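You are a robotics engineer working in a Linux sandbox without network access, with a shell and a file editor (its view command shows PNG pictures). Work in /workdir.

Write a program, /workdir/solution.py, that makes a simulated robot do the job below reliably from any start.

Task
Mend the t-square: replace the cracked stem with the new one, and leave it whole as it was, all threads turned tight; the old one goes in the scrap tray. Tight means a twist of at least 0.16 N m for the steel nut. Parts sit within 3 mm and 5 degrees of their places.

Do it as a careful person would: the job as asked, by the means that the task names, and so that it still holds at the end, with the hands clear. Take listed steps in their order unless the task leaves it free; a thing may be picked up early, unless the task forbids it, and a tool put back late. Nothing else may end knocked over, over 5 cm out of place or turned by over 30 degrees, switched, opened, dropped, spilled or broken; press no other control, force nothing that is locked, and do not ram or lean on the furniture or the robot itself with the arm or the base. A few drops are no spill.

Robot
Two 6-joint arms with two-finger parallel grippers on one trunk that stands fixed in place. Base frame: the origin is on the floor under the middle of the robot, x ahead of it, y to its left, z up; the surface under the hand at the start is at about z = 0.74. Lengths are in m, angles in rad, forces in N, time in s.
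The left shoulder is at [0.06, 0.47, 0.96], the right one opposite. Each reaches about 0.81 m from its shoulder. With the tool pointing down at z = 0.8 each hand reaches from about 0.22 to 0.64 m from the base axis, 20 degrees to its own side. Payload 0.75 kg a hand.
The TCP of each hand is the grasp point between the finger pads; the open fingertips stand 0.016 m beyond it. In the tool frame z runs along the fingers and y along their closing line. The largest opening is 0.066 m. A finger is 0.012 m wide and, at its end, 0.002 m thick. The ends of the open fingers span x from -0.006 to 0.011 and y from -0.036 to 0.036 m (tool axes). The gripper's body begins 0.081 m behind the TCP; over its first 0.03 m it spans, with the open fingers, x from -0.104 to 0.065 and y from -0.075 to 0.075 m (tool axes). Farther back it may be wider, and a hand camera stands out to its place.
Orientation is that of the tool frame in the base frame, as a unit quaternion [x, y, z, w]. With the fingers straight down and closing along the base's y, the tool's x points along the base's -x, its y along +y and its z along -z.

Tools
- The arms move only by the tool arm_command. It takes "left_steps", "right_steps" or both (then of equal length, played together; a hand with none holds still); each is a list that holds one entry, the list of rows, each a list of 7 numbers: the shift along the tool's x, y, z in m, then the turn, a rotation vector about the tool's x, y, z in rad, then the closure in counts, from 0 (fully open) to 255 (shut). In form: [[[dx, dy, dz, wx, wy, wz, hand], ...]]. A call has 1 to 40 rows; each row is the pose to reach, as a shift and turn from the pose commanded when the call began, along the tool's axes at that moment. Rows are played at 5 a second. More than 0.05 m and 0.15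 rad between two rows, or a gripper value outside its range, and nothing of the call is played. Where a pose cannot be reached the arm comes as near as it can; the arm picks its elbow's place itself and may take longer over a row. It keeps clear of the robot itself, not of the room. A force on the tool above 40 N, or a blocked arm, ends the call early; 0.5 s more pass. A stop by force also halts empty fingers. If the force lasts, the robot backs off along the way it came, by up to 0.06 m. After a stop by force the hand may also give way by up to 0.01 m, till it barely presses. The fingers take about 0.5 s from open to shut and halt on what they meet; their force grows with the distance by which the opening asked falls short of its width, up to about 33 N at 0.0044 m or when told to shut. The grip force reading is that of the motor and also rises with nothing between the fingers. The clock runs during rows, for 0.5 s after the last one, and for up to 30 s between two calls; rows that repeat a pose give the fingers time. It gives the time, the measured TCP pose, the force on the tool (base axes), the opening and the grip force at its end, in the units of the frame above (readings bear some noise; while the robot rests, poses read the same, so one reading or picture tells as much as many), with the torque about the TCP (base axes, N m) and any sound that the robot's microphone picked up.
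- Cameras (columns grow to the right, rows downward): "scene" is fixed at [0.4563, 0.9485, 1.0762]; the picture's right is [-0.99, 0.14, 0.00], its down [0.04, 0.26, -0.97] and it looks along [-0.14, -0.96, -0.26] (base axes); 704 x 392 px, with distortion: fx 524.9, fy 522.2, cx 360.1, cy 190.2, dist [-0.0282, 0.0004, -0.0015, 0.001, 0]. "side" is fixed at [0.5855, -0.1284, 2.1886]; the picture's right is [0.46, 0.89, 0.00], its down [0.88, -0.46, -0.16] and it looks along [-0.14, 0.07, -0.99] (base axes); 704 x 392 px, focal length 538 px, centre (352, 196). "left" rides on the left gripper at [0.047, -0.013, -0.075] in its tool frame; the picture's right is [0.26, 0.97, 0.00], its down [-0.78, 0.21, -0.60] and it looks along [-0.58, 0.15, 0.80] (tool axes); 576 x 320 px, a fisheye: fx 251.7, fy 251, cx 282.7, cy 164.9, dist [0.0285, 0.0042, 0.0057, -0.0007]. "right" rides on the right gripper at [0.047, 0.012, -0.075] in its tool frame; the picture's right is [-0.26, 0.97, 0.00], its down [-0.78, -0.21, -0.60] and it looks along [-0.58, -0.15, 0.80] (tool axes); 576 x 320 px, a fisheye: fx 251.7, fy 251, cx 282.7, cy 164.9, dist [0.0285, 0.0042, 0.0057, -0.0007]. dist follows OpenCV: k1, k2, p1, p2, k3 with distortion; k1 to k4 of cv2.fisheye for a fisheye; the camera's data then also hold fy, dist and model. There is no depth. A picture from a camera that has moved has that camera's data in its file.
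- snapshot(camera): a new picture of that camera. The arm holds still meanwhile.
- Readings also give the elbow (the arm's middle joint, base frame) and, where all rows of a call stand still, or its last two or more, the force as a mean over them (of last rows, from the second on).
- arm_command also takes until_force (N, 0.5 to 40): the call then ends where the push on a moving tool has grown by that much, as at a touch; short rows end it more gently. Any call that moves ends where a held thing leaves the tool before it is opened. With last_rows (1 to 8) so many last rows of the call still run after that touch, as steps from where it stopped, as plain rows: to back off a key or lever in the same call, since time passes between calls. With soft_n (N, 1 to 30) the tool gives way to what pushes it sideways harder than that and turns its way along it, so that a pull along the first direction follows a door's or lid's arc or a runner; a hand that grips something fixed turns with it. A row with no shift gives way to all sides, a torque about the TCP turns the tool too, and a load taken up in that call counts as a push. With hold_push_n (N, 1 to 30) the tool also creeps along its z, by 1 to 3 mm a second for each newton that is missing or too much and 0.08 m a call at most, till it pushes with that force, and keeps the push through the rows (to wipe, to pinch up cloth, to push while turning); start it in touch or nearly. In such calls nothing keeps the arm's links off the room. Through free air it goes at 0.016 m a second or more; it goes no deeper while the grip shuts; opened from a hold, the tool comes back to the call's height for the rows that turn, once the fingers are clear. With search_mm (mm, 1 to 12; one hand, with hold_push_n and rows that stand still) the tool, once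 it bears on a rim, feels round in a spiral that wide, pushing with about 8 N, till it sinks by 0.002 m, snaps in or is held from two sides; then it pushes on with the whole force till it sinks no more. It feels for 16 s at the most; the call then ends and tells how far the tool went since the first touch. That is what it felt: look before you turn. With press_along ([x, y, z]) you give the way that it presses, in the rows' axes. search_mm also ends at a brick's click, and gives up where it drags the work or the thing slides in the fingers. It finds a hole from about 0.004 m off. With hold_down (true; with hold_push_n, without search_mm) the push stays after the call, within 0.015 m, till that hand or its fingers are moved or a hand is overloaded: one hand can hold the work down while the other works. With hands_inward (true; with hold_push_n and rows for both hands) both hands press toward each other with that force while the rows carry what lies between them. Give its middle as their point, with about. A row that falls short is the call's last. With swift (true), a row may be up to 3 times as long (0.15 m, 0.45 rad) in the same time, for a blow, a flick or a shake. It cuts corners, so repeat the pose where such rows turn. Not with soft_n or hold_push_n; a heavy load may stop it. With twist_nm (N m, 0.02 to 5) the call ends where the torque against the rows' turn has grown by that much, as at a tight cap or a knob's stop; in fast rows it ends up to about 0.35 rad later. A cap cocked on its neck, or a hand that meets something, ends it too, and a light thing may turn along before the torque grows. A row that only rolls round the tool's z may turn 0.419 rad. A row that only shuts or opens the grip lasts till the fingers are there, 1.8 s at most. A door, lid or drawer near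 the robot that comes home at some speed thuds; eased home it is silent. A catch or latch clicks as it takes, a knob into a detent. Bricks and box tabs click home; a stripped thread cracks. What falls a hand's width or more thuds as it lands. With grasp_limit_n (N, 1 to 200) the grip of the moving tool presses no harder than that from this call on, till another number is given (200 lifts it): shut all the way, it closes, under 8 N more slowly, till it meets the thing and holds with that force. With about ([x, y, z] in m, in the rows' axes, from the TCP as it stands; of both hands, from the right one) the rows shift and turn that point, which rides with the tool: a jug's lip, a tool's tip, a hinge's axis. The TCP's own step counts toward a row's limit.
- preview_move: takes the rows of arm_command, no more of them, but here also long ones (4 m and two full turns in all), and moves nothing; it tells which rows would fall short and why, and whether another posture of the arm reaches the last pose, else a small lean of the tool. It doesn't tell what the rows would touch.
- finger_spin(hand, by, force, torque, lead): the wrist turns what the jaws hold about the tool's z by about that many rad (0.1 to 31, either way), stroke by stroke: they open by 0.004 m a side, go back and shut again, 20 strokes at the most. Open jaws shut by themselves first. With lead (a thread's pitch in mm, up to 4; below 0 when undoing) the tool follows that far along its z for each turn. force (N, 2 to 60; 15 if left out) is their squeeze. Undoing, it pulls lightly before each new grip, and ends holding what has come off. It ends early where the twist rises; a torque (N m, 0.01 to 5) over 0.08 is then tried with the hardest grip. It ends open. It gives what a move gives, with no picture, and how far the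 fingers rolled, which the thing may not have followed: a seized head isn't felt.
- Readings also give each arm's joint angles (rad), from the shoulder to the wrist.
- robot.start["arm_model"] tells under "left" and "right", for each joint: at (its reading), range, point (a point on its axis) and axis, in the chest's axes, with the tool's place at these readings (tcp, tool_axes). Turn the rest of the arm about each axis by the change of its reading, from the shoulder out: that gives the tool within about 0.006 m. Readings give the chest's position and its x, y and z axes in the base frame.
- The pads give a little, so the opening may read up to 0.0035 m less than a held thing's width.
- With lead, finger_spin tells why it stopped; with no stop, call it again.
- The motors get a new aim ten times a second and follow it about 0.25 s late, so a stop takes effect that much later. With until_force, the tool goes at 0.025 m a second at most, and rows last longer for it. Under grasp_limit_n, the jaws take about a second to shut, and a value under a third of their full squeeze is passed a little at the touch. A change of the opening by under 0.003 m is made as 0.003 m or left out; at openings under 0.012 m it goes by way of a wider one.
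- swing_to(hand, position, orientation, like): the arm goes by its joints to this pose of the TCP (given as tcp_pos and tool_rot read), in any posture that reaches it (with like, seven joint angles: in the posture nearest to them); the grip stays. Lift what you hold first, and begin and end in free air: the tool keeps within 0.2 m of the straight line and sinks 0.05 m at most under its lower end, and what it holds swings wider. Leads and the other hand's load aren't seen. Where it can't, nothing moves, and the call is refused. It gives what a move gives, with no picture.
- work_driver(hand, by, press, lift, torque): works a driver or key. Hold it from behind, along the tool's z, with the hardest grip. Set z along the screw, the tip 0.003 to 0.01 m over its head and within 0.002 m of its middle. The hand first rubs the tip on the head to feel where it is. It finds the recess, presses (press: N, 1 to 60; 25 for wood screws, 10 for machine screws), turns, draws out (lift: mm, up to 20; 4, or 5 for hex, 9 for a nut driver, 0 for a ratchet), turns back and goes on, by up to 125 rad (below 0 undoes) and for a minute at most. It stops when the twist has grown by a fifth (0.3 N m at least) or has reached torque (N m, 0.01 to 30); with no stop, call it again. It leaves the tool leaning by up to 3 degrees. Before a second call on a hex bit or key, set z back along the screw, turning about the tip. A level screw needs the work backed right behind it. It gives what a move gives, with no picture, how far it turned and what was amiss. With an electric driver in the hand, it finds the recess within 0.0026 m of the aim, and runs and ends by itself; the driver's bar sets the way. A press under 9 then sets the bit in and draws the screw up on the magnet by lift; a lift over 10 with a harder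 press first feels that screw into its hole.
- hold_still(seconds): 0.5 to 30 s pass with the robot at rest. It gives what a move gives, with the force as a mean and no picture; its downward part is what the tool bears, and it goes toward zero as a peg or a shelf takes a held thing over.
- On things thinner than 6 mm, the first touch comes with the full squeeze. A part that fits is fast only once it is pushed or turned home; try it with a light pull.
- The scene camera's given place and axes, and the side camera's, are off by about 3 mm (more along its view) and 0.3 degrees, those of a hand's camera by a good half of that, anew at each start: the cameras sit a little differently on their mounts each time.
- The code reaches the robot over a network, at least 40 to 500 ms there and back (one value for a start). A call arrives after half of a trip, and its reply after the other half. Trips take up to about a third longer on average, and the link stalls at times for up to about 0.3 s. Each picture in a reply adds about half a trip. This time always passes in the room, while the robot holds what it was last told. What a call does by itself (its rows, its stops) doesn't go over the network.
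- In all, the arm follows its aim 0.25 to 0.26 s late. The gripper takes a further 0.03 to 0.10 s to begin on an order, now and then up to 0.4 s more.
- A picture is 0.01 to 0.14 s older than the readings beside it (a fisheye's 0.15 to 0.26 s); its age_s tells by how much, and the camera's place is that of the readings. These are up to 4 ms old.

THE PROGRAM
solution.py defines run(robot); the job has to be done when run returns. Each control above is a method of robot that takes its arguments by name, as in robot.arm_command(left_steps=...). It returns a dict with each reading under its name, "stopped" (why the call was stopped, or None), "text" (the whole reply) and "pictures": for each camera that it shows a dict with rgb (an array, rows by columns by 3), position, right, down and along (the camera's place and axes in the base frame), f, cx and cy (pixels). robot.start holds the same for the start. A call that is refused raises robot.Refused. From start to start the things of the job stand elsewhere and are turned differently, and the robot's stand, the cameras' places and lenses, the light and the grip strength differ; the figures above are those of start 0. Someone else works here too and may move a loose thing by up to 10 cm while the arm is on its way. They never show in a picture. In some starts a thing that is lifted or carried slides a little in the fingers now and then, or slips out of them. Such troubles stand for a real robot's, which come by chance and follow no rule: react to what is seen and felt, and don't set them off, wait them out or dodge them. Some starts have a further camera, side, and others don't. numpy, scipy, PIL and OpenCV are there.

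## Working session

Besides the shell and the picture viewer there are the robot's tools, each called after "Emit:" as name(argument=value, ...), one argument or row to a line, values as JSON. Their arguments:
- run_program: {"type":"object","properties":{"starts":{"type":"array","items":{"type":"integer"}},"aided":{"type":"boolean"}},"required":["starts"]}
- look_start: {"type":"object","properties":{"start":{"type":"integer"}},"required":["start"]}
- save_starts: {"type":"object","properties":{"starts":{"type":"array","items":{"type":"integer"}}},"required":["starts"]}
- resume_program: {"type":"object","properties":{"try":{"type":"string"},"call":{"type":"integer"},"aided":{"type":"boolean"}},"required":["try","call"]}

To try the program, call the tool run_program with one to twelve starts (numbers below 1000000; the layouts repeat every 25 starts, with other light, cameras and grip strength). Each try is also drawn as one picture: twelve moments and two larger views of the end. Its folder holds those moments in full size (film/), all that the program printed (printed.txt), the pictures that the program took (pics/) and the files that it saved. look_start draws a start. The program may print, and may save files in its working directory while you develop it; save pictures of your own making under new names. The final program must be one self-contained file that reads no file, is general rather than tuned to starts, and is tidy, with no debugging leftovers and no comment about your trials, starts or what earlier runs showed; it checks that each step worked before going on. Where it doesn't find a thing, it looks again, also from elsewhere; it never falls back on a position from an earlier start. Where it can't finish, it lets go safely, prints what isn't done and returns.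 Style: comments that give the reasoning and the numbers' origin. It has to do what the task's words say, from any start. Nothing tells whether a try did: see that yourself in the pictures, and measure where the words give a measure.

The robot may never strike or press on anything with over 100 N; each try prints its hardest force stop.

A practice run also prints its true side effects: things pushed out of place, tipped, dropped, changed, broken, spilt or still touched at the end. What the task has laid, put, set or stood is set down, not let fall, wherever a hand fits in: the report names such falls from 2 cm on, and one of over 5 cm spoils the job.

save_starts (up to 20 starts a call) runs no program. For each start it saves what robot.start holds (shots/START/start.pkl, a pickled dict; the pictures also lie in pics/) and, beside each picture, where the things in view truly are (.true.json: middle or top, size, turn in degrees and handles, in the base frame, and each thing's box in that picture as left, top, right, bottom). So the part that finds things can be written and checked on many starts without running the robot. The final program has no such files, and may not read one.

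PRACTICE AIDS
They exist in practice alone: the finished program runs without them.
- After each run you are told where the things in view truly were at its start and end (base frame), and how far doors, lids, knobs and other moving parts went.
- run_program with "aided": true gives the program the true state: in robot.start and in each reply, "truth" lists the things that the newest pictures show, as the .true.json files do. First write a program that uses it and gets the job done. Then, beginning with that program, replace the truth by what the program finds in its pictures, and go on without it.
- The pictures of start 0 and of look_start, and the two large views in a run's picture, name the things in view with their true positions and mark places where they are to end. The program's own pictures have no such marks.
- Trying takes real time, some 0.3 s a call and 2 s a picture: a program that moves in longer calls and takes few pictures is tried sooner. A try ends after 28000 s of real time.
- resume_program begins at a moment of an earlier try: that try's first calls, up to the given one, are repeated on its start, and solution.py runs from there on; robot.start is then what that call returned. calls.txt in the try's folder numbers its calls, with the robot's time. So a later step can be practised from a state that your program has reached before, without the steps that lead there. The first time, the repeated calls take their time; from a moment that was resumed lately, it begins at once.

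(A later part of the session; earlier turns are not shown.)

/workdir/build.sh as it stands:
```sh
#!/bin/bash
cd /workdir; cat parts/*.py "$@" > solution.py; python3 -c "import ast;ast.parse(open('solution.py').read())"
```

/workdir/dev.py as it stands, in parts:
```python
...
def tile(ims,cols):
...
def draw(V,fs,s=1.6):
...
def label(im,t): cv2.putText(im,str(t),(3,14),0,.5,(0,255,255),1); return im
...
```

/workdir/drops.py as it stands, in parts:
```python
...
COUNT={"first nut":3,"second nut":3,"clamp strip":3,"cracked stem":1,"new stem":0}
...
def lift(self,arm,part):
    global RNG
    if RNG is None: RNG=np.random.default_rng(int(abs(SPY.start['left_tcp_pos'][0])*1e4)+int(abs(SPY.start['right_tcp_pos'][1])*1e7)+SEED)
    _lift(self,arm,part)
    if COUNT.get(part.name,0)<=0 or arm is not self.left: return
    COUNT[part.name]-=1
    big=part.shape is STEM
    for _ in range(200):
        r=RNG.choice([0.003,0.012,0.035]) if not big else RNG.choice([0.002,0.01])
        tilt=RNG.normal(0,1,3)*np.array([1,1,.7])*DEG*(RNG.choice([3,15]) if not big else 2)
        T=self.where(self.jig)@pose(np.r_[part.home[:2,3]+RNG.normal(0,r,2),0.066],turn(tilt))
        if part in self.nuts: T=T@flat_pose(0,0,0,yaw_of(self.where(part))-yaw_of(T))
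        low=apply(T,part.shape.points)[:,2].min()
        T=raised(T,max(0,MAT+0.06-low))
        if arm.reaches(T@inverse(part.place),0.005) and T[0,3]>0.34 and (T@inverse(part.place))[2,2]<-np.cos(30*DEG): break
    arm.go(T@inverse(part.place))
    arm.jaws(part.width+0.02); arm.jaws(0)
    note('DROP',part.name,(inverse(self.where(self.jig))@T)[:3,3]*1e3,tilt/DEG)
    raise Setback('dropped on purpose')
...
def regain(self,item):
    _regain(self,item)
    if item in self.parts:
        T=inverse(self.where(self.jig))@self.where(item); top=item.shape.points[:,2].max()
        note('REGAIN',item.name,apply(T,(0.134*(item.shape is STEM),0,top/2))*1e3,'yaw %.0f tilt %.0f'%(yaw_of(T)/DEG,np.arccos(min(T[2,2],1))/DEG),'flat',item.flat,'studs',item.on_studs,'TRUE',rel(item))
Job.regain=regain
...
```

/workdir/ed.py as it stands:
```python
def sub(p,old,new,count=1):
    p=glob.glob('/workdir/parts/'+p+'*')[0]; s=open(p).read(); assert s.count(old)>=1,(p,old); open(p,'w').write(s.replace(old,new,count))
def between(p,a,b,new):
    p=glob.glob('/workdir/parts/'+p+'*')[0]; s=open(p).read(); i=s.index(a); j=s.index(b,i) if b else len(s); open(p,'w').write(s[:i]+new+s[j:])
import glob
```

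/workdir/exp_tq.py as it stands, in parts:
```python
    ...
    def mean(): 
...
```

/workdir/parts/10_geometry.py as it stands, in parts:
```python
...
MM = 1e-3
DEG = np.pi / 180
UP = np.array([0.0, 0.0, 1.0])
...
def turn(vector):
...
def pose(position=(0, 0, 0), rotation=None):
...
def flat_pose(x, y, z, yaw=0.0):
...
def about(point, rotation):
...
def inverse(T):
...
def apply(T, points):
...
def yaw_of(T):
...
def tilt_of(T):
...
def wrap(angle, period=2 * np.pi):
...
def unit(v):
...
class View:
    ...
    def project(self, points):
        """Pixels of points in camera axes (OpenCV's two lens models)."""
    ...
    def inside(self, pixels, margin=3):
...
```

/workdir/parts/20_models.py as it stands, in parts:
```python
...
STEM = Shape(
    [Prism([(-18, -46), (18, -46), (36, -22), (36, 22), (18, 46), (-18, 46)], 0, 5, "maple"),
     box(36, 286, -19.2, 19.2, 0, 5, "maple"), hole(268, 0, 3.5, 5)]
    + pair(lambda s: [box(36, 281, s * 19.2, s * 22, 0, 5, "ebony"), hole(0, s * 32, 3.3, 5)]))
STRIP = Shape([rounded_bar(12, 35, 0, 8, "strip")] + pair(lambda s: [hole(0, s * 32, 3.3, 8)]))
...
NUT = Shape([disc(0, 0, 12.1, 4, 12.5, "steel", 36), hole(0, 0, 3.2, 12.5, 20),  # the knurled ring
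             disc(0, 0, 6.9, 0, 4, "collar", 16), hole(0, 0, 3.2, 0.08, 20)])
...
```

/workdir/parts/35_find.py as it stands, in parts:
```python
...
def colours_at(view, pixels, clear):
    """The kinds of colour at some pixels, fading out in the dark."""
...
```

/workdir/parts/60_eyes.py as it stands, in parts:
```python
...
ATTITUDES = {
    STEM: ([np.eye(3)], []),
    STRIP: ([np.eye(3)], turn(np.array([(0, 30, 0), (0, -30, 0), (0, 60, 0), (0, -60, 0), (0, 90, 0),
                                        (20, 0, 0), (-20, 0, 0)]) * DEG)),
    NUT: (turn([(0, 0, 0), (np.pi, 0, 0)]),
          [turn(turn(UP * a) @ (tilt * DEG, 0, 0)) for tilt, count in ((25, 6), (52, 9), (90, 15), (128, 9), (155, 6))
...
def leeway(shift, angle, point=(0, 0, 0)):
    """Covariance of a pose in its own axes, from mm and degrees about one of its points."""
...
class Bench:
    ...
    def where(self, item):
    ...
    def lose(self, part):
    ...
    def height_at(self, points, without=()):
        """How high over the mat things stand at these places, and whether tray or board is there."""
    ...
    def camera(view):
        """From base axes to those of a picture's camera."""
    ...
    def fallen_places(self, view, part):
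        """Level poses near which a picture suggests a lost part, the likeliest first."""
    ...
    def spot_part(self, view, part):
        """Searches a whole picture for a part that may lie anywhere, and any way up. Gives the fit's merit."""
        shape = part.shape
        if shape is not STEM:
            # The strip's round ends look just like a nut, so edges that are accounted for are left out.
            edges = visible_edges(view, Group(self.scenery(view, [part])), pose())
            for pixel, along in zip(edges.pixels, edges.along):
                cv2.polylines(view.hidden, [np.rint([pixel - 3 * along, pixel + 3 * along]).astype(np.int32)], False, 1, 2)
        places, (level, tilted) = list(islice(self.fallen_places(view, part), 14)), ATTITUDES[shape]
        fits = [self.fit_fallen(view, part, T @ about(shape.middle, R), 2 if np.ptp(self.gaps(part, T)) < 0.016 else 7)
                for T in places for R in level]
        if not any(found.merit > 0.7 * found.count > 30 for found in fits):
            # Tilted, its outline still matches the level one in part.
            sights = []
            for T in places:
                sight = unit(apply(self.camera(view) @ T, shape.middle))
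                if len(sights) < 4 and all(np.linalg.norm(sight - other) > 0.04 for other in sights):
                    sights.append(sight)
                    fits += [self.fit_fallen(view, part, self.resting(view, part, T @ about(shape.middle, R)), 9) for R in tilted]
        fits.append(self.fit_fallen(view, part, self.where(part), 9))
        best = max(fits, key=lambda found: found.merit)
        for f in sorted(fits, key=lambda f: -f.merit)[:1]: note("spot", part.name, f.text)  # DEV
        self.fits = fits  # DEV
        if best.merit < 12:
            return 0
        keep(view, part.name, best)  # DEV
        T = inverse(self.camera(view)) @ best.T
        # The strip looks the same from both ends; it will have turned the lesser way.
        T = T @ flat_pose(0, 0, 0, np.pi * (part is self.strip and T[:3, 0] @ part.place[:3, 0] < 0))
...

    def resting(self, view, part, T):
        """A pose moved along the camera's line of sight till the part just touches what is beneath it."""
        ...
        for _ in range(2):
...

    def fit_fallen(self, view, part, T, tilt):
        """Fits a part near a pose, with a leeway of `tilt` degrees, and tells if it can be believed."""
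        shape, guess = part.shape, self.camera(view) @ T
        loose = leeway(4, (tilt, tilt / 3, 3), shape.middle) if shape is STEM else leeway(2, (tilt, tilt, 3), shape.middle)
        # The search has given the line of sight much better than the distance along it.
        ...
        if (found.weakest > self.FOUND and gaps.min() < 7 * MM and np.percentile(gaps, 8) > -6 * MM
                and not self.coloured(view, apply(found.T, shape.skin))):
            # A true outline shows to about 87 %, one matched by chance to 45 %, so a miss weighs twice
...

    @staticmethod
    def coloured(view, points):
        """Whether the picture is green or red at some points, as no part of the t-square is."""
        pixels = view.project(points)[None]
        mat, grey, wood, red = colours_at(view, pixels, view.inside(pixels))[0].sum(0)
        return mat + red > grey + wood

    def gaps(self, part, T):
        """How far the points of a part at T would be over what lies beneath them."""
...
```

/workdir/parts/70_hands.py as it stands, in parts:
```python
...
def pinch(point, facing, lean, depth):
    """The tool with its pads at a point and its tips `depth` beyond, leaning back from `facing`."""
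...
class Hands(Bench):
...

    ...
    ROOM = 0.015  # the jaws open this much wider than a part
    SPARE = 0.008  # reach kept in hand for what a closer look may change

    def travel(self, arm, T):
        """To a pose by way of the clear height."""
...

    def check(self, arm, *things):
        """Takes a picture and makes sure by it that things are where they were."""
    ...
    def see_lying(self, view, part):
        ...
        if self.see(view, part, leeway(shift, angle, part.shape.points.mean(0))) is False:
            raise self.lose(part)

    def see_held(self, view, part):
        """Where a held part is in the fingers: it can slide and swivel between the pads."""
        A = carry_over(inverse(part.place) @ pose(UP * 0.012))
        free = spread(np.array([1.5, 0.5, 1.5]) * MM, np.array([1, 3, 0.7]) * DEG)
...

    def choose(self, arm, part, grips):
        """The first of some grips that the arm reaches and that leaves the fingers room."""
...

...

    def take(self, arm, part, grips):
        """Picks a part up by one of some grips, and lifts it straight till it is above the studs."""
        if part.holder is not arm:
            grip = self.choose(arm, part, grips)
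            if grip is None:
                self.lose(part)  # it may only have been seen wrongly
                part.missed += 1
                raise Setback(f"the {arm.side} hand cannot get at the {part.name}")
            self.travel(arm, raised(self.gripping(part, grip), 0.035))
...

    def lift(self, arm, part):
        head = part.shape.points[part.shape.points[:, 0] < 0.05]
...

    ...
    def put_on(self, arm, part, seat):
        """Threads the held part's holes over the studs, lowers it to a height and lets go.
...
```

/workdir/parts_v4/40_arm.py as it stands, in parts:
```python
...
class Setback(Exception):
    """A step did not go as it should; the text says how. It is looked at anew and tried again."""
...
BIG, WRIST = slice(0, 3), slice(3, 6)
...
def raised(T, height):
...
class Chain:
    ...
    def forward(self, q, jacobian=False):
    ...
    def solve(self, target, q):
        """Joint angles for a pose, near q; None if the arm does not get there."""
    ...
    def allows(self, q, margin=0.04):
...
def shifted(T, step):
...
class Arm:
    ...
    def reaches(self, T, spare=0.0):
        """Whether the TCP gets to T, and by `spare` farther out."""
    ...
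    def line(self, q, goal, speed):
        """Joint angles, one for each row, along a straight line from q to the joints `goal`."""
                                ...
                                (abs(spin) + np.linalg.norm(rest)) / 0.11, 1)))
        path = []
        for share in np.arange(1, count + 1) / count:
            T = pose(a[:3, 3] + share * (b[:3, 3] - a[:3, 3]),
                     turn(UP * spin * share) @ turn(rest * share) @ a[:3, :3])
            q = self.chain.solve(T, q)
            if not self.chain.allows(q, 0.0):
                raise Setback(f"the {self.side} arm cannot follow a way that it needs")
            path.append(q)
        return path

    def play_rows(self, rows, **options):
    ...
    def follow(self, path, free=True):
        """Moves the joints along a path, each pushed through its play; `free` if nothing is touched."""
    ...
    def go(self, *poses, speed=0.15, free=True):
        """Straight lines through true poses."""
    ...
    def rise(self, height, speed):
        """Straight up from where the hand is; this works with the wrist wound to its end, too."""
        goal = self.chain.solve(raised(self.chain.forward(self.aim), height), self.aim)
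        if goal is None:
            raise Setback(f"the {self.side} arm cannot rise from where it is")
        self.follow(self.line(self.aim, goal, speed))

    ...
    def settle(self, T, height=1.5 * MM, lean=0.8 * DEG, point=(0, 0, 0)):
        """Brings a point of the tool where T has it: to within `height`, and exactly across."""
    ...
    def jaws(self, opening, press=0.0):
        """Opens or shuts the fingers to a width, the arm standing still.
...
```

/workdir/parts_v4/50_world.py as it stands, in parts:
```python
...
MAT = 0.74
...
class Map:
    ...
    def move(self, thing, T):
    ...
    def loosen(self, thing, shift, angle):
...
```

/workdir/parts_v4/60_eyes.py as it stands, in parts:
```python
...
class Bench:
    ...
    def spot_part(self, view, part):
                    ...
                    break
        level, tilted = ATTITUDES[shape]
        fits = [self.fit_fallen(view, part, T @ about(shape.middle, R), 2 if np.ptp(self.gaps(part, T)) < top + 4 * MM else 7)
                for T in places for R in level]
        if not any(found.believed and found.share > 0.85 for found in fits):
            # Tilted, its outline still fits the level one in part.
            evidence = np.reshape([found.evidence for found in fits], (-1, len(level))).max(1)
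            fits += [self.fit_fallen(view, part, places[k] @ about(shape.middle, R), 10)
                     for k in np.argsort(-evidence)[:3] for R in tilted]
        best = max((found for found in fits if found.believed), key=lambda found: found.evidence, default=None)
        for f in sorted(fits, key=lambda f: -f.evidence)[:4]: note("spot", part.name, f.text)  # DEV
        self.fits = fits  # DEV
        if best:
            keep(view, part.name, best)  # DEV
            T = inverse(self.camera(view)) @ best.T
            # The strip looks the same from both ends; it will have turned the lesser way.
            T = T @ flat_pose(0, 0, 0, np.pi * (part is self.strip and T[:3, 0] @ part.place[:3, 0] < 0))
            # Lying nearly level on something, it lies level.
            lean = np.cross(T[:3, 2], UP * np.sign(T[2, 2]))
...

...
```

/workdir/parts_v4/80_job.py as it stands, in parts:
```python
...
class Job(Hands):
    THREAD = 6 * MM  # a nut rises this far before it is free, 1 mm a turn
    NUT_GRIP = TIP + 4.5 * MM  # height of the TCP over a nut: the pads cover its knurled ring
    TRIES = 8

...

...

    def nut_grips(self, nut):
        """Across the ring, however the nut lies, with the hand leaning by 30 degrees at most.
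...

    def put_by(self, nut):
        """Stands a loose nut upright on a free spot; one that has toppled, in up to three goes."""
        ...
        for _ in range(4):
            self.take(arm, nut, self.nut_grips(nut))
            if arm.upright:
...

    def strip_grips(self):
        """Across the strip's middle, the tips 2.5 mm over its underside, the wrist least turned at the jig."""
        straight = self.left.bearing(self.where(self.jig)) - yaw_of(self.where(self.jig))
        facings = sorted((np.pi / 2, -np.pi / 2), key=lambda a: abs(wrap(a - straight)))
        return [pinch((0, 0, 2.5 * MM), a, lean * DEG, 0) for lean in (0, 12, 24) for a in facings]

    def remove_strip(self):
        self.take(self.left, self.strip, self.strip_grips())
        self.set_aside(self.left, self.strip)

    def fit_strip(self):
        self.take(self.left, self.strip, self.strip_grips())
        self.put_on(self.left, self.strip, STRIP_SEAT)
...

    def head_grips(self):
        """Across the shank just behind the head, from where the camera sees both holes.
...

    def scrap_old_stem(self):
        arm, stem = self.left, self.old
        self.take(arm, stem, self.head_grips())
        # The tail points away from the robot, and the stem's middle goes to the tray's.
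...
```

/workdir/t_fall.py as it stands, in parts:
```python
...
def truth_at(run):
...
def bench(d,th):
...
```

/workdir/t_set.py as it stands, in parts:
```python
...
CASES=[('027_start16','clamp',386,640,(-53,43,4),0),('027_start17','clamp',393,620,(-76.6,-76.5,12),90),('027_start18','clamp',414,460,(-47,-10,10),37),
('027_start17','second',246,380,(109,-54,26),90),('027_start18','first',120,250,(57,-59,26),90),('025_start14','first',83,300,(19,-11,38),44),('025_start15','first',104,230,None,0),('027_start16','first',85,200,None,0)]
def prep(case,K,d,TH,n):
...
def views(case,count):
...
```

View /workdir/v/a.png

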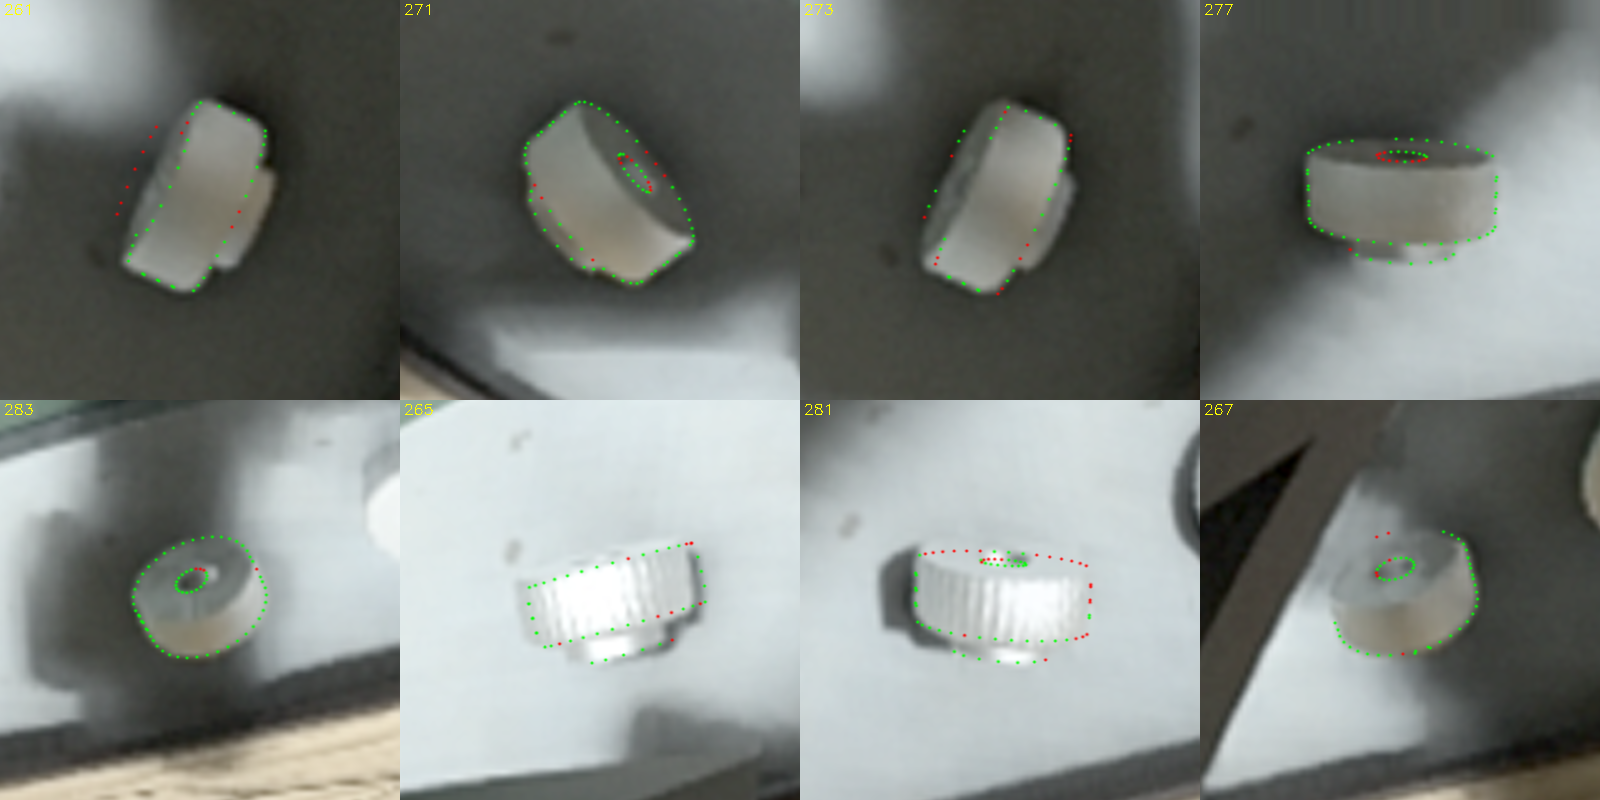

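```bash
cd /workdir && cat > /tmp/e5.py <<'EOF'
from ed import *
between('60','        places, (level, tilted) =','        best = max(fits','''        level, tilted = ATTITUDES[shape]
        middle = lambda found: apply(inverse(self.camera(view)) @ found.T, shape.middle)
        attempts = lambda T, turns: [(T, self.fit_fallen(view, part, self.resting(view, part, T @ about(shape.middle, R)), 3, 9))
                                     for R in turns]
        tried = [(T, self.fit_fallen(view, part, T @ about(shape.middle, R), 2, 2 if np.ptp(self.gaps(part, T)) < 0.016 else 7))
                 for T in islice(self.fallen_places(view, part), 14) for R in level]
        if not any(found.merit > 0.7 * found.count > 30 for _, found in tried):
            # Tilted, its outline still matches the level one in part, some mm off its true place.
            last = self.where(part)
            last = pose(apply(last, shape.middle), turn(UP * np.arctan2(-last[0, 1], last[1, 1]))) @ pose(-shape.middle)
            for T in self.apart(view, shape, [last] + [T for T, _ in tried], 4):
                tried += attempts(T, tilted[::2])
            tried.sort(key=lambda entry: -entry[1].evidence)
            for T in self.apart(view, shape, [shifted(T, middle(found) - apply(T, shape.middle)) for T, found in tried], 3):
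                tried += attempts(T, [*level, *tilted])
        fits = [found for _, found in tried]
''')
sub('60','''    def resting(self''','''    def apart(self, view, shape, poses, count):
        """The first few of some poses that lie on different lines of sight."""
        chosen = []
        for T in poses:
            sight = unit(apply(self.camera(view) @ T, shape.middle))
            if len(chosen) < count and all(np.linalg.norm(sight - other) > 0.05 for other, _ in chosen):
                chosen.append((sight, T))
        return [T for _, T in chosen]

    def resting(self''')
sub('60','def fit_fallen(self, view, part, T, tilt):','def fit_fallen(self, view, part, T, shift, tilt):')
sub('60','''with a leeway of `tilt` degrees, and tells if it can be believed."""''','''with a leeway in mm and degrees, and weighs the fit's merit."""''')
sub('60','loose = leeway(4, (tilt, tilt / 3, 3), shape.middle) if shape is STEM else leeway(2, (tilt, tilt, 3), shape.middle)','loose = leeway(2 * shift, (tilt, tilt / 3, 3), shape.middle) if shape is STEM else leeway(shift, (tilt, tilt, 3), shape.middle)')
EOF
python3 /tmp/e5.py && OMP_NUM_THREADS=1 OPENBLAS_NUM_THREADS=1 timeout 578 python3 t_set.py 1 3 4 5 0 2
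```

```text
027_start17 clamp 5.0s 398:att52(21) 404:FALSE(0.78,18) 406:FALSE(0.69,28) 408:ok58 414:- 418:weak(0.25,0.40,w0.40,0,t39) 422:weak(0.98,0.98,w0.95,0,t92) 430:weak(0.26,0.29,w0.30,0,t1) 432:weak(0.75,0.77,w0.65,0,t7) 440:- 530:weak(0.71,0.71,w0.52,0,t37) 532:weak(0.50,0.64,w0.56,0,t60)
027_start17 second 14.3s 251:FALSE(1.00,21) 257:ok47 259:ok34 261:ok13 265:- 267:ok45 269:FALSE(1.00,40) 271:ok12 273:ok32 277:- 281:FALSE(0.78,12) 283:ok58
027_start18 first 14.9s 126:weak(0.27,0.27,w0.27,0,t0) 132:ok29 134:ok34 136:ok38 140:- 142:FALSE(0.79,19) 144:ok31 146:ok36 148:FALSE(0.85,30) 151:- 155:ok46 198:ok25
025_start14 first 15.1s 88:ok53 92:- 96:weak(0.67,0.67,w0.79,0,t52) 100:weak(0.50,0.50,w0.50,0,t126) 102:ok65 104:weak(0.48,0.48,w0.45,0,t173) 106:- 110:- 112:att147(23) 144:ok47 148:- 152:weak(0.49,0.49,w0.49,0,t102)
027_start16 clamp 4.7s 392:weak(0.27,0.50,w0.45,0,t29) 396:- 398:ok33 400:ok93 402:weak(0.43,0.69,w0.67,6,t0) 404:ok20 406:- 408:ok30 410:weak(0.45,0.71,w0.70,9,t0) 412:ok45 414:ok24 416:ok29
027_start18 clamp 5.4s 419:ok77 425:ok81 427:ok58 429:ok87 431:ok96 433:ok57 435:ok81 437:att0(61) 439:ok71 441:weak(0.69,0.69,w0.42,0,t75) 445:- 447:-
```

```bash
cd /workdir && cat > t_dbg2.py <<'EOF'
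from t_set import *
ims=[]
for a in sys.argv[1:]:
    k,n=map(int,a.split('/')); case=CASES[k]; K,d,TH,ns=views(case,12)
    B,V,part=prep(case,K,d,TH,n); J=B.where(B.jig); P=apply(J,np.array(case[4])*MM)
    px=V.project(apply(B.camera(V),[P]))[0]
    pl=list(islice(B.fallen_places(V,part),14))
    print(a,'ranks',[i for i,T in enumerate(pl) if np.linalg.norm(V.project(apply(B.camera(V)@T,[part.shape.middle]))[0]-px)<14])
    B.spot_part(V,part); fs=sorted(B.fits,key=lambda f:-f.count*(3-2/max(f.share,.1)) if f.count else 0)
    for f in fs[:2]: print('  ',f.text,B.coloured(V,apply(f.T,part.shape.skin)))
    ims.append(label(draw(V,fs[0],1),a))
cv2.imwrite('v/a.png',tile(ims,3))
EOF
python3 t_dbg2.py 5/100 5/110 5/104 1/422 1/430 1/530 3/251 3/269 3/277
```

```text
5/100 ranks [6, 7]
   [84. 19. 47.] yaw 5 tilt 49 0.70 0.70 w0.26 n32 ev24 gap 5 8 m0  False
   [  1. -41.  54.] yaw -163 tilt 129 0.79 0.74 w0.76 n14 ev37 gap -6 1 m4  False
5/110 ranks []
   [  3. -33.  53.] yaw -54 tilt 88 0.93 0.93 w0.90 n13 ev38 gap -8 2 m11  False
   [  3. -37.  53.] yaw -50 tilt 93 0.93 0.93 w0.90 n13 ev38 gap -9 1 m11  False
5/104 ranks [3, 5, 10]
   [-10. -49.  21.] yaw -0 tilt 0 0.00 0.00 w0.00 n0 ev0 gap -27 -23 m0  False
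   [-10. -49.  21.] yaw -0 tilt 180 0.00 0.00 w0.00 n0 ev0 gap -27 -26 m0  False
1/422 ranks [0, 2]
   [-77. -75.  11.] yaw -91 tilt 92 0.98 0.98 w0.95 n64 ev188 gap 1 1 m0  True
   [-78. -75.  11.] yaw -77 tilt 92 0.98 0.98 w0.95 n64 ev188 gap 0 1 m0  True
1/430 ranks [3]
   [-191.  131.   18.] yaw 98 tilt 72 0.83 0.83 w0.45 n74 ev169 gap -21 4 m0  True
   [-202.  141.    9.] yaw 95 tilt 2 0.85 0.85 w0.41 n34 ev95 gap -26 -17 m0  True
1/530 ranks [0, 3]
   [-67. -86.  30.] yaw 113 tilt 85 0.89 0.89 w0.56 n56 ev151 gap 19 20 m0  True
   [-66. -97.  39.] yaw -91 tilt 101 0.80 0.78 w0.25 n53 ev139 gap 28 29 m0  False
3/251 ranks []
   [112.  45.  23.] yaw 2 tilt 18 1.00 1.00 w0.97 n21 ev59 gap 1 3 m21 BELIEVED False
   [110.  35.  23.] yaw 26 tilt 90 0.94 0.94 w0.87 n15 ev32 gap -3 -0 m13 BELIEVED False
3/269 ranks []
   [  4. -86.  31.] yaw 6 tilt 50 1.00 1.00 w0.96 n40 ev63 gap 0 6 m40 BELIEVED False
   [  4. -87.  32.] yaw -16 tilt 50 0.95 0.95 w0.86 n38 ev56 gap 0 8 m34 BELIEVED False
3/277 ranks []
   [180.  13.  21.] yaw -0 tilt 0 0.00 0.00 w0.00 n0 ev0 gap -19 -19 m0  False
   [180.  13.  21.] yaw -0 tilt 180 0.00 0.00 w0.00 n0 ev0 gap -19 -19 m0  False
```

View /workdir/v/a.png

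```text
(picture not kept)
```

```bash
cd /workdir && cat > /tmp/e6.py <<'EOF'
from ed import *
between('60','''            for T in self.apart(view, shape, [last]''','''        fits = [found for _, found in tried]''','''            best_first = lambda: sorted(tried, key=lambda entry: -entry[1].evidence)
            mixed = [T for both in zip(tried, best_first()) for T, _ in both]
            for T in self.apart(view, shape, [last] + mixed, 6):
                tried += attempts(T, tilted[::2])
            for T in self.apart(view, shape, [shifted(T, middle(found) - apply(T, shape.middle)) for T, found in best_first()], 3):
                tried += attempts(T, [*level, *tilted])
''')
sub('60','''        """Whether the picture is green or red at some points, as no part of the t-square is."""
        pixels = view.project(points)[None]
        mat, grey, wood, red = colours_at(view, pixels, view.inside(pixels))[0].sum(0)
        return mat + red > grey + wood
''','''        """Whether the picture is red at some points: the tray's walls have an outline like the strip's."""
        pixels = view.project(points)[None]
        return colours_at(view, pixels, view.inside(pixels))[0, :, 3].mean() > 0.5
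''')
sub('60','def coloured(','def red(');sub('60','self.coloured(','self.red(')
between('60','    STRIP: ([np.eye(3)]','    NUT: (turn([(0','''    STRIP: ([np.eye(3)], turn(np.array([(0, 90, 0), (0, 60, 0), (0, 30, 0), (0, -60, 0), (0, -30, 0),
                                        (20, 0, 0), (-20, 0, 0)]) * DEG)),
''')
EOF
python3 /tmp/e6.py && OMP_NUM_THREADS=1 OPENBLAS_NUM_THREADS=1 timeout 578 python3 t_set.py 1 3 4 5 0 2
```

```text
027_start17 clamp 5.6s 398:att52(21) 404:FALSE(0.78,18) 406:FALSE(0.72,37) 408:ok58 414:- 418:weak(0.25,0.40,w0.40,0,t39) 422:ok62 430:weak(0.26,0.29,w0.30,0,t1) 432:ok49 440:- 530:FALSE(0.60,19) 532:weak(0.18,0.36,w0.38,0,t28)
027_start17 second 15.3s 251:FALSE(1.00,21) 257:ok47 259:ok34 261:ok13 265:- 267:ok47 269:FALSE(1.00,40) 271:ok12 273:ok32 277:- 281:weak(0.37,0.37,w0.37,0,t179) 283:ok60
027_start18 first 16.1s 126:weak(0.27,0.27,w0.27,0,t0) 132:ok29 134:ok34 136:ok38 140:- 142:FALSE(0.79,21) 144:ok31 146:ok36 148:FALSE(0.85,30) 151:- 155:FALSE(0.95,48) 198:ok25
025_start14 first 16.2s 88:ok53 92:- 96:weak(0.71,0.71,w0.82,6,t52) 100:weak(0.50,0.50,w0.50,0,t126) 102:ok65 104:weak(0.48,0.48,w0.45,0,t173) 106:- 110:weak(0.39,0.39,w0.37,0,t102) 112:att147(23) 144:ok47 148:- 152:weak(0.56,0.56,w0.50,0,t125)
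027_start16 clamp 4.6s 392:weak(0.27,0.50,w0.45,0,t29) 396:- 398:ok33 400:ok93 402:weak(0.43,0.69,w0.67,6,t0) 404:ok20 406:weak(0.23,0.23,w0.25,0,t37) 408:ok30 410:weak(0.45,0.71,w0.70,9,t0) 412:ok45 414:ok24 416:ok29
027_start18 clamp 5.2s 419:ok77 425:ok81 427:ok58 429:ok87 431:ok96 433:ok57 435:ok81 437:att0(61) 439:ok71 441:weak(0.69,0.69,w0.42,0,t75) 445:- 447:-
```

```bash
cd /workdir && cat > /tmp/e7.py <<'EOF'
from ed import *
sub('40','''        path = []
        for share in np.arange(1, count + 1) / count:
''','''        path = [q]
        for share in np.arange(1, count + 1) / count:
''')
sub('40','''            q = self.chain.solve(T, q)
            if not self.chain.allows(q, 0.0):
                raise Setback(f"the {self.side} arm cannot follow a way that it needs")
            path.append(q)
        return path
''','''            path.append(self.chain.solve(T, path[-1]))
            if not self.chain.allows(path[-1], 0.0):
                return self.arc(q, goal, speed)
        return path[1:]

    def arc(self, q, goal, speed):
        """The joints' own way, for where the straight line would pass one of their stops."""
        travel = np.abs(goal - q)
        path = np.linspace(q, goal, 2 + int(max(0.7 * travel[BIG].sum() / (0.2 * speed), travel.sum() / 0.11)))
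        heights = [self.chain.forward(joints)[2, 3] for joints in path]
        if min(heights) < min(heights[0], heights[-1]) - 0.01:
            raise Setback(f"the {self.side} arm cannot follow a way that it needs")
        return list(path[1:])
''')
between('40','        goal = self.chain.solve(raised(self.chain.forward(self.aim), height)','        self.follow(self.line(self.aim, goal','''        T, J = self.chain.forward(self.aim, True)
        goal = self.chain.solve(raised(T, height), self.aim)
        if not self.chain.allows(goal, 0.0):  # then the shoulder alone has to do
            goal = self.aim + np.eye(6)[1] * height / J[2, 1]
''')
sub('70','''                self.lose(part)  # it may only have been seen wrongly
                part.missed += 1
''','''                self.lose(part)
                part.missed += 1
                if part.shape is not STEM:
                    self.dislodge(part, grips)
''')
sub('70','''    def lift(self, arm, part):''','''    def fingertip(self, point, way):
        """The pose of the shut left hand with its tip at a point, a finger's back facing along `way`."""
        bearing = self.left.bearing(pose(point))
        return pinch(point, bearing + wrap(np.arctan2(way[1], way[0]) + np.pi / 2 - bearing, np.pi), 0, 0)

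    def shove(self, point, way):
        arm, T = self.left, self.fingertip(point, way)
        self.travel(arm, raised(T, 0.035))
        arm.jaws(0)
        self.check(arm, self.jig)
        arm.go(T, speed=0.04)
        arm.settle(T)
        arm.go(shifted(T, way), speed=0.025, free=False)
        arm.rise(0.05, speed=0.08)

    def dislodge(self, part):
        """Makes room around a fallen part that the fingers cannot get around.

        A tray close to it is pushed 35 mm away, which still counts as its place. Failing that, the part
        itself is pushed, which also makes it fall flat if it leans or stands on edge.
        """
        tray, outline = self.where(self.tray), self.outline(part)
        across = apply(inverse(tray), outline)[:, 1]
        if not self.tray_pushed and 0.065 < np.abs(across).min() < 0.1:
            away, self.tray_pushed = -np.sign(across[0]) * tray[:3, 1], True
            self.shove(tray[:3, 3] + 0.055 * away + 0.014 * UP, 0.042 * away)  # from inside, at the far wall
            self.map.move(self.tray, shifted(tray, 0.035 * away))
            return self.map.loosen(self.tray, 8 * MM, 4 * DEG)
        T, middle, pushes = self.where(part), outline.mean(0), []
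        for angle in np.arctan2(-T[0, 1], T[1, 1]) + np.arange(8) * np.pi / 4:
            way, side = turn(UP * angle).T[:2]
            behind = -((outline - middle) @ way)[np.abs((outline - middle) @ side) < 6 * MM].min()
            start = np.r_[(middle - (behind + 7 * MM) * way)[:2], MAT]
            for length in (0.02, 0.04, 0.07):
                track = np.array([start + way * x + side * y for x in np.arange(-8 * MM, length + 12 * MM, 2 * MM)
                                  for y in np.arange(-9, 10, 3) * MM])
                tip = start + UP * (self.height_at(track)[0].max() + 2.5 * MM)
                moved = [shifted(T, way * x) for x in np.arange(0.01, length + 0.011, 0.01)]
                if (tip[2] < outline[:, 2].max() - 3 * MM and all(self.gaps(part, S).min() > -3 * MM for S in moved)
                        and (middle + way * length)[0] > 0.34  # well behind the table's front edge
                        and all(self.left.reaches(self.fingertip(tip + way * x, way), self.SPARE) for x in (0, length))):
                    # The best push ends with the least around the part that stands higher than its underside.
                    around = middle + way * length + (outline - middle) + 0.018 * unit((outline - middle) * [1, 1, 0])
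                    crowd = np.mean(MAT + self.height_at(around)[0] > outline[:, 2].min() + 3 * MM)
                    pushes.append((crowd + 3 * length, tip, way * (length + 3 * MM)))
        if pushes:
            self.shove(*min(pushes, key=lambda push: push[0])[1:])

    def lift(self, arm, part):''')
sub('70','self.dislodge(part, grips)','self.dislodge(part)')
sub('70','''    def travel(self, arm, T):''','''    tray_pushed = False

    def travel(self, arm, T):''')
between('80','    def strip_grips(','    def remove_strip(','''    def strip_grips(self):
        """Across the strip, the tips 2.5 mm over its underside.

        Best is its middle, upright, with the wrist least turned at the jig; the rest are for after a fall.
        """
        straight = self.left.bearing(self.where(self.jig)) - yaw_of(self.where(self.jig))
        facings = sorted((np.pi / 2, -np.pi / 2), key=lambda a: abs(wrap(a - straight)))
        grips = [pinch((0, along * MM, 2.5 * MM), facing, lean * DEG, 0)
                 for along in (0, 15, -15, 28, -28) for lean in (0, 12, 24, -12, -24) for facing in facings]
        return [grip for grip in grips if tilt_of(self.where(self.strip) @ grip) > 149 * DEG]

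''')
sub('80','''        self.take(self.left, self.strip, self.strip_grips())
        self.put_on(''','''        self.take(self.left, self.strip, self.strip_grips())
        if abs(self.strip.place[0, 3]) > 0.014 or self.strip.place[0, 2] > 0.15:  # held too far off for the studs
            self.remove_strip()
            self.take(self.left, self.strip, self.strip_grips())
        self.put_on(''')
EOF
python3 /tmp/e7.py && python3 - <<'EOF'
s=open('/workdir/drops.py').read()
s=s.replace("    if COUNT.get(part.name,0)<=0 or arm is not self.left: return\n","    if COUNT.get(part.name,0)<=0 or arm is not self.left or -part.place[2,2]<np.cos(26*DEG): return\n")
s=s.replace("np.arccos(min(T[2,2],1))/DEG","tilt_of(T)/DEG")
open('/workdir/drops.py','w').write(s)
EOF
./build.sh harness.py drops.py && python3 - <<'EOF'
from t_set import *
for k,R in ((0,np.eye(3)),(1,turn(UP*-4*DEG)@turn((0,np.pi/2,0))),(2,turn((0,-37*DEG,0)))):
    case=CASES[k]; d,TH=truth_at(case[0]); B=bench(d,TH[case[2]+6]); p=B.strip
    for q in B.nuts: q.lost=True
    p.holder=None; p.place=B.where(B.jig)@pose(np.array(case[4])*MM,R)@pose(-p.shape.middle); J=inverse(B.where(B.jig))
    B.shove=lambda pt,way:print('   shove',apply(J,pt)*1e3,J[:3,:3]@way*1e3)
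    for _ in range(2):
        p.lost=False; g=B.choose(B.left,p,B.strip_grips()); print(k,'grip',None if g is None else g[:3,3]*1e3)
        p.lost=True; t=time.time(); B.dislodge(p); print('   %.1fs'%(time.time()-t))
EOF
```

```text
0 grip None
   shove [-200.97   77.08   14.  ] [-41.97  -1.47   0.  ]
   0.0s
0 grip None
   shove [-53.   -10.77   2.5 ] [ 0. 23.  0.]
   0.2s
1 grip None
   shove [-202.67    2.67   14.  ] [-41.69   5.12   0.  ]
   0.0s
1 grip None
   shove [-87.58 -75.73   2.5 ] [22.94 -1.6   0.  ]
   0.3s
2 grip None
   shove [-28.  -10.   16.5] [-23.   0.   0.]
   0.2s
2 grip None
   shove [-28.  -10.   16.5] [-23.   0.   0.]
   0.2s
```

```bash
cd /workdir && cat > /tmp/e8.py <<'EOF'
from ed import *
p80=glob.glob('parts/80*')[0]; s=open(p80).read()
def cut(s,a,b):
    i=s.index(a); j=s.index(b,i); return s[:i]+s[j:], s[i:j]
s,ng=cut(s,'    def nut_grips(','    def put_by(')
s,sg=cut(s,'    def strip_grips(','    def remove_strip(')
s,hg=cut(s,'    def head_grips(','    def scrap_old_stem(')
s,c=cut(s,'    NUT_GRIP = ','    TRIES')
for a,b in ((', self.nut_grips(nut))',')'),(', self.strip_grips())',')'),('self.take(arm, stem, self.head_grips())','self.take(arm, stem)')): s=s.replace(a,b)
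open(p80,'w').write(s)
sub('70','    SPARE = 0.008',c+'    SPARE = 0.008')
sub('70','    def choose(self',ng+sg+hg+'''    def grips(self, part):
        """The left hand's ways to take a part, in the part's axes, the best first."""
        return self.nut_grips(part) if part in self.nuts else self.strip_grips() if part is self.strip else self.head_grips()

    def choose(self''')
sub('70','def take(self, arm, part, grips):','def take(self, arm, part, grips=None):')
sub('70','grip = self.choose(arm, part, grips)','grip = self.choose(arm, part, grips or self.grips(part))')
between('70','        T, middle, pushes =','    def lift(self','''        T, middle, pushes = self.where(part), outline.mean(0), []
        yaw = np.arctan2(-T[0, 1], T[1, 1])
        for way, side, _ in turn(UP * (yaw + np.arange(8) * np.pi / 4)[:, None]).transpose(0, 2, 1):
            behind = ((outline - middle) @ way)[np.abs((outline - middle) @ side) < 6 * MM].min()
            tip = np.r_[(middle + (behind - 7 * MM) * way)[:2], outline[:, 2].max() - 6 * MM]
            for length in (0.02, 0.04, 0.07):
                track = np.array([tip + way * x + side * y for x in np.arange(-8 * MM, length + 12 * MM, 2 * MM)
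                                  for y in np.arange(-9, 10, 3) * MM])
                tip[2] = max(tip[2], MAT + self.height_at(track)[0].max() + 2 * MM)
                end = flat_pose(*middle + way * length, yaw) @ pose(-part.shape.middle)
                if (tip[2] < outline[:, 2].max() - 3 * MM and end[0, 3] > 0.34  # well behind the table's front edge
                        and all(self.gaps(part, shifted(T, way * x)).min() > -3 * MM for x in np.linspace(0.01, length, 6))
                        and all(self.left.reaches(self.fingertip(tip + way * x, way), self.SPARE) for x in (0, length))):
                    part.place = raised(end, -self.gaps(part, end).min())
                    useless = self.choose(self.left, part, self.grips(part)) is None
                    pushes.append((useless, length, tip.copy(), way * (length + 3 * MM)))
        part.place = T
        if pushes:
            self.shove(*min(pushes, key=lambda push: push[:2])[2:])

''')
EOF
python3 /tmp/e8.py && ./build.sh harness.py drops.py && cat > t_push.py <<'EOF'
from t_set import *
for k,R in ((0,np.eye(3)),(1,turn(UP*-4*DEG)@turn((0,np.pi/2,0))),(2,turn((0,-37*DEG,0)))):
    case=CASES[k]; d,TH=truth_at(case[0]); B=bench(d,TH[case[2]+6]); p=B.strip
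    for q in B.nuts: q.lost=True
    p.holder=None; p.place=B.where(B.jig)@pose(np.array(case[4])*MM,R)@pose(-p.shape.middle); J=inverse(B.where(B.jig))
    B.shove=lambda pt,way:print('   shove',apply(J,pt)*1e3,J[:3,:3]@way*1e3)
    for _ in range(2):
        p.lost=False; g=B.choose(B.left,p,B.strip_grips()); print(k,'grip',None if g is None else g[:3,3]*1e3)
        p.lost=True; t=time.time(); B.dislodge(p); print('   %.1fs'%(time.time()-t))
EOF
python3 t_push.py; grep -n "grips" parts/80*
```

```text
0 grip None
   shove [-200.97   77.08   14.  ] [-41.97  -1.47   0.  ]
   0.0s
0 grip None
   shove [-53.   -10.77   2.01] [ 0. 43.  0.]
   0.7s
1 grip None
   shove [-202.67    2.67   14.  ] [-41.69   5.12   0.  ]
   0.0s
1 grip None
   shove [-87.58 -75.73  18.  ] [22.94 -1.6   0.  ]
   1.1s
2 grip None
   shove [-28. -10.  16.] [-23.   0.   0.]
   1.0s
2 grip None
   shove [-28. -10.  16.] [-23.   0.   0.]
   0.9s
68:        grips = [pinch((0, side * 0.058, PLATE_TOP + 4 * MM), -side * np.pi / 2, lean * DEG, 1.5 * MM)
70:        grip = next((grip for grip in grips if all(arm.reaches(raised(self.where(jig) @ T @ grip, up), self.SPARE)
131:            self.travel(arm, raised(self.where(nut) @ self.nut_grips(nut)[0], 0.025))
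202:        pads ride over one of the nut's twelve corners; then two fresh grips have to reach 0.21.
269:        grip = self.head_grips()[0]
296:        if stem.holder is self.right or stem.holder is not arm and self.choose(arm, stem, self.head_grips()) is None:
```

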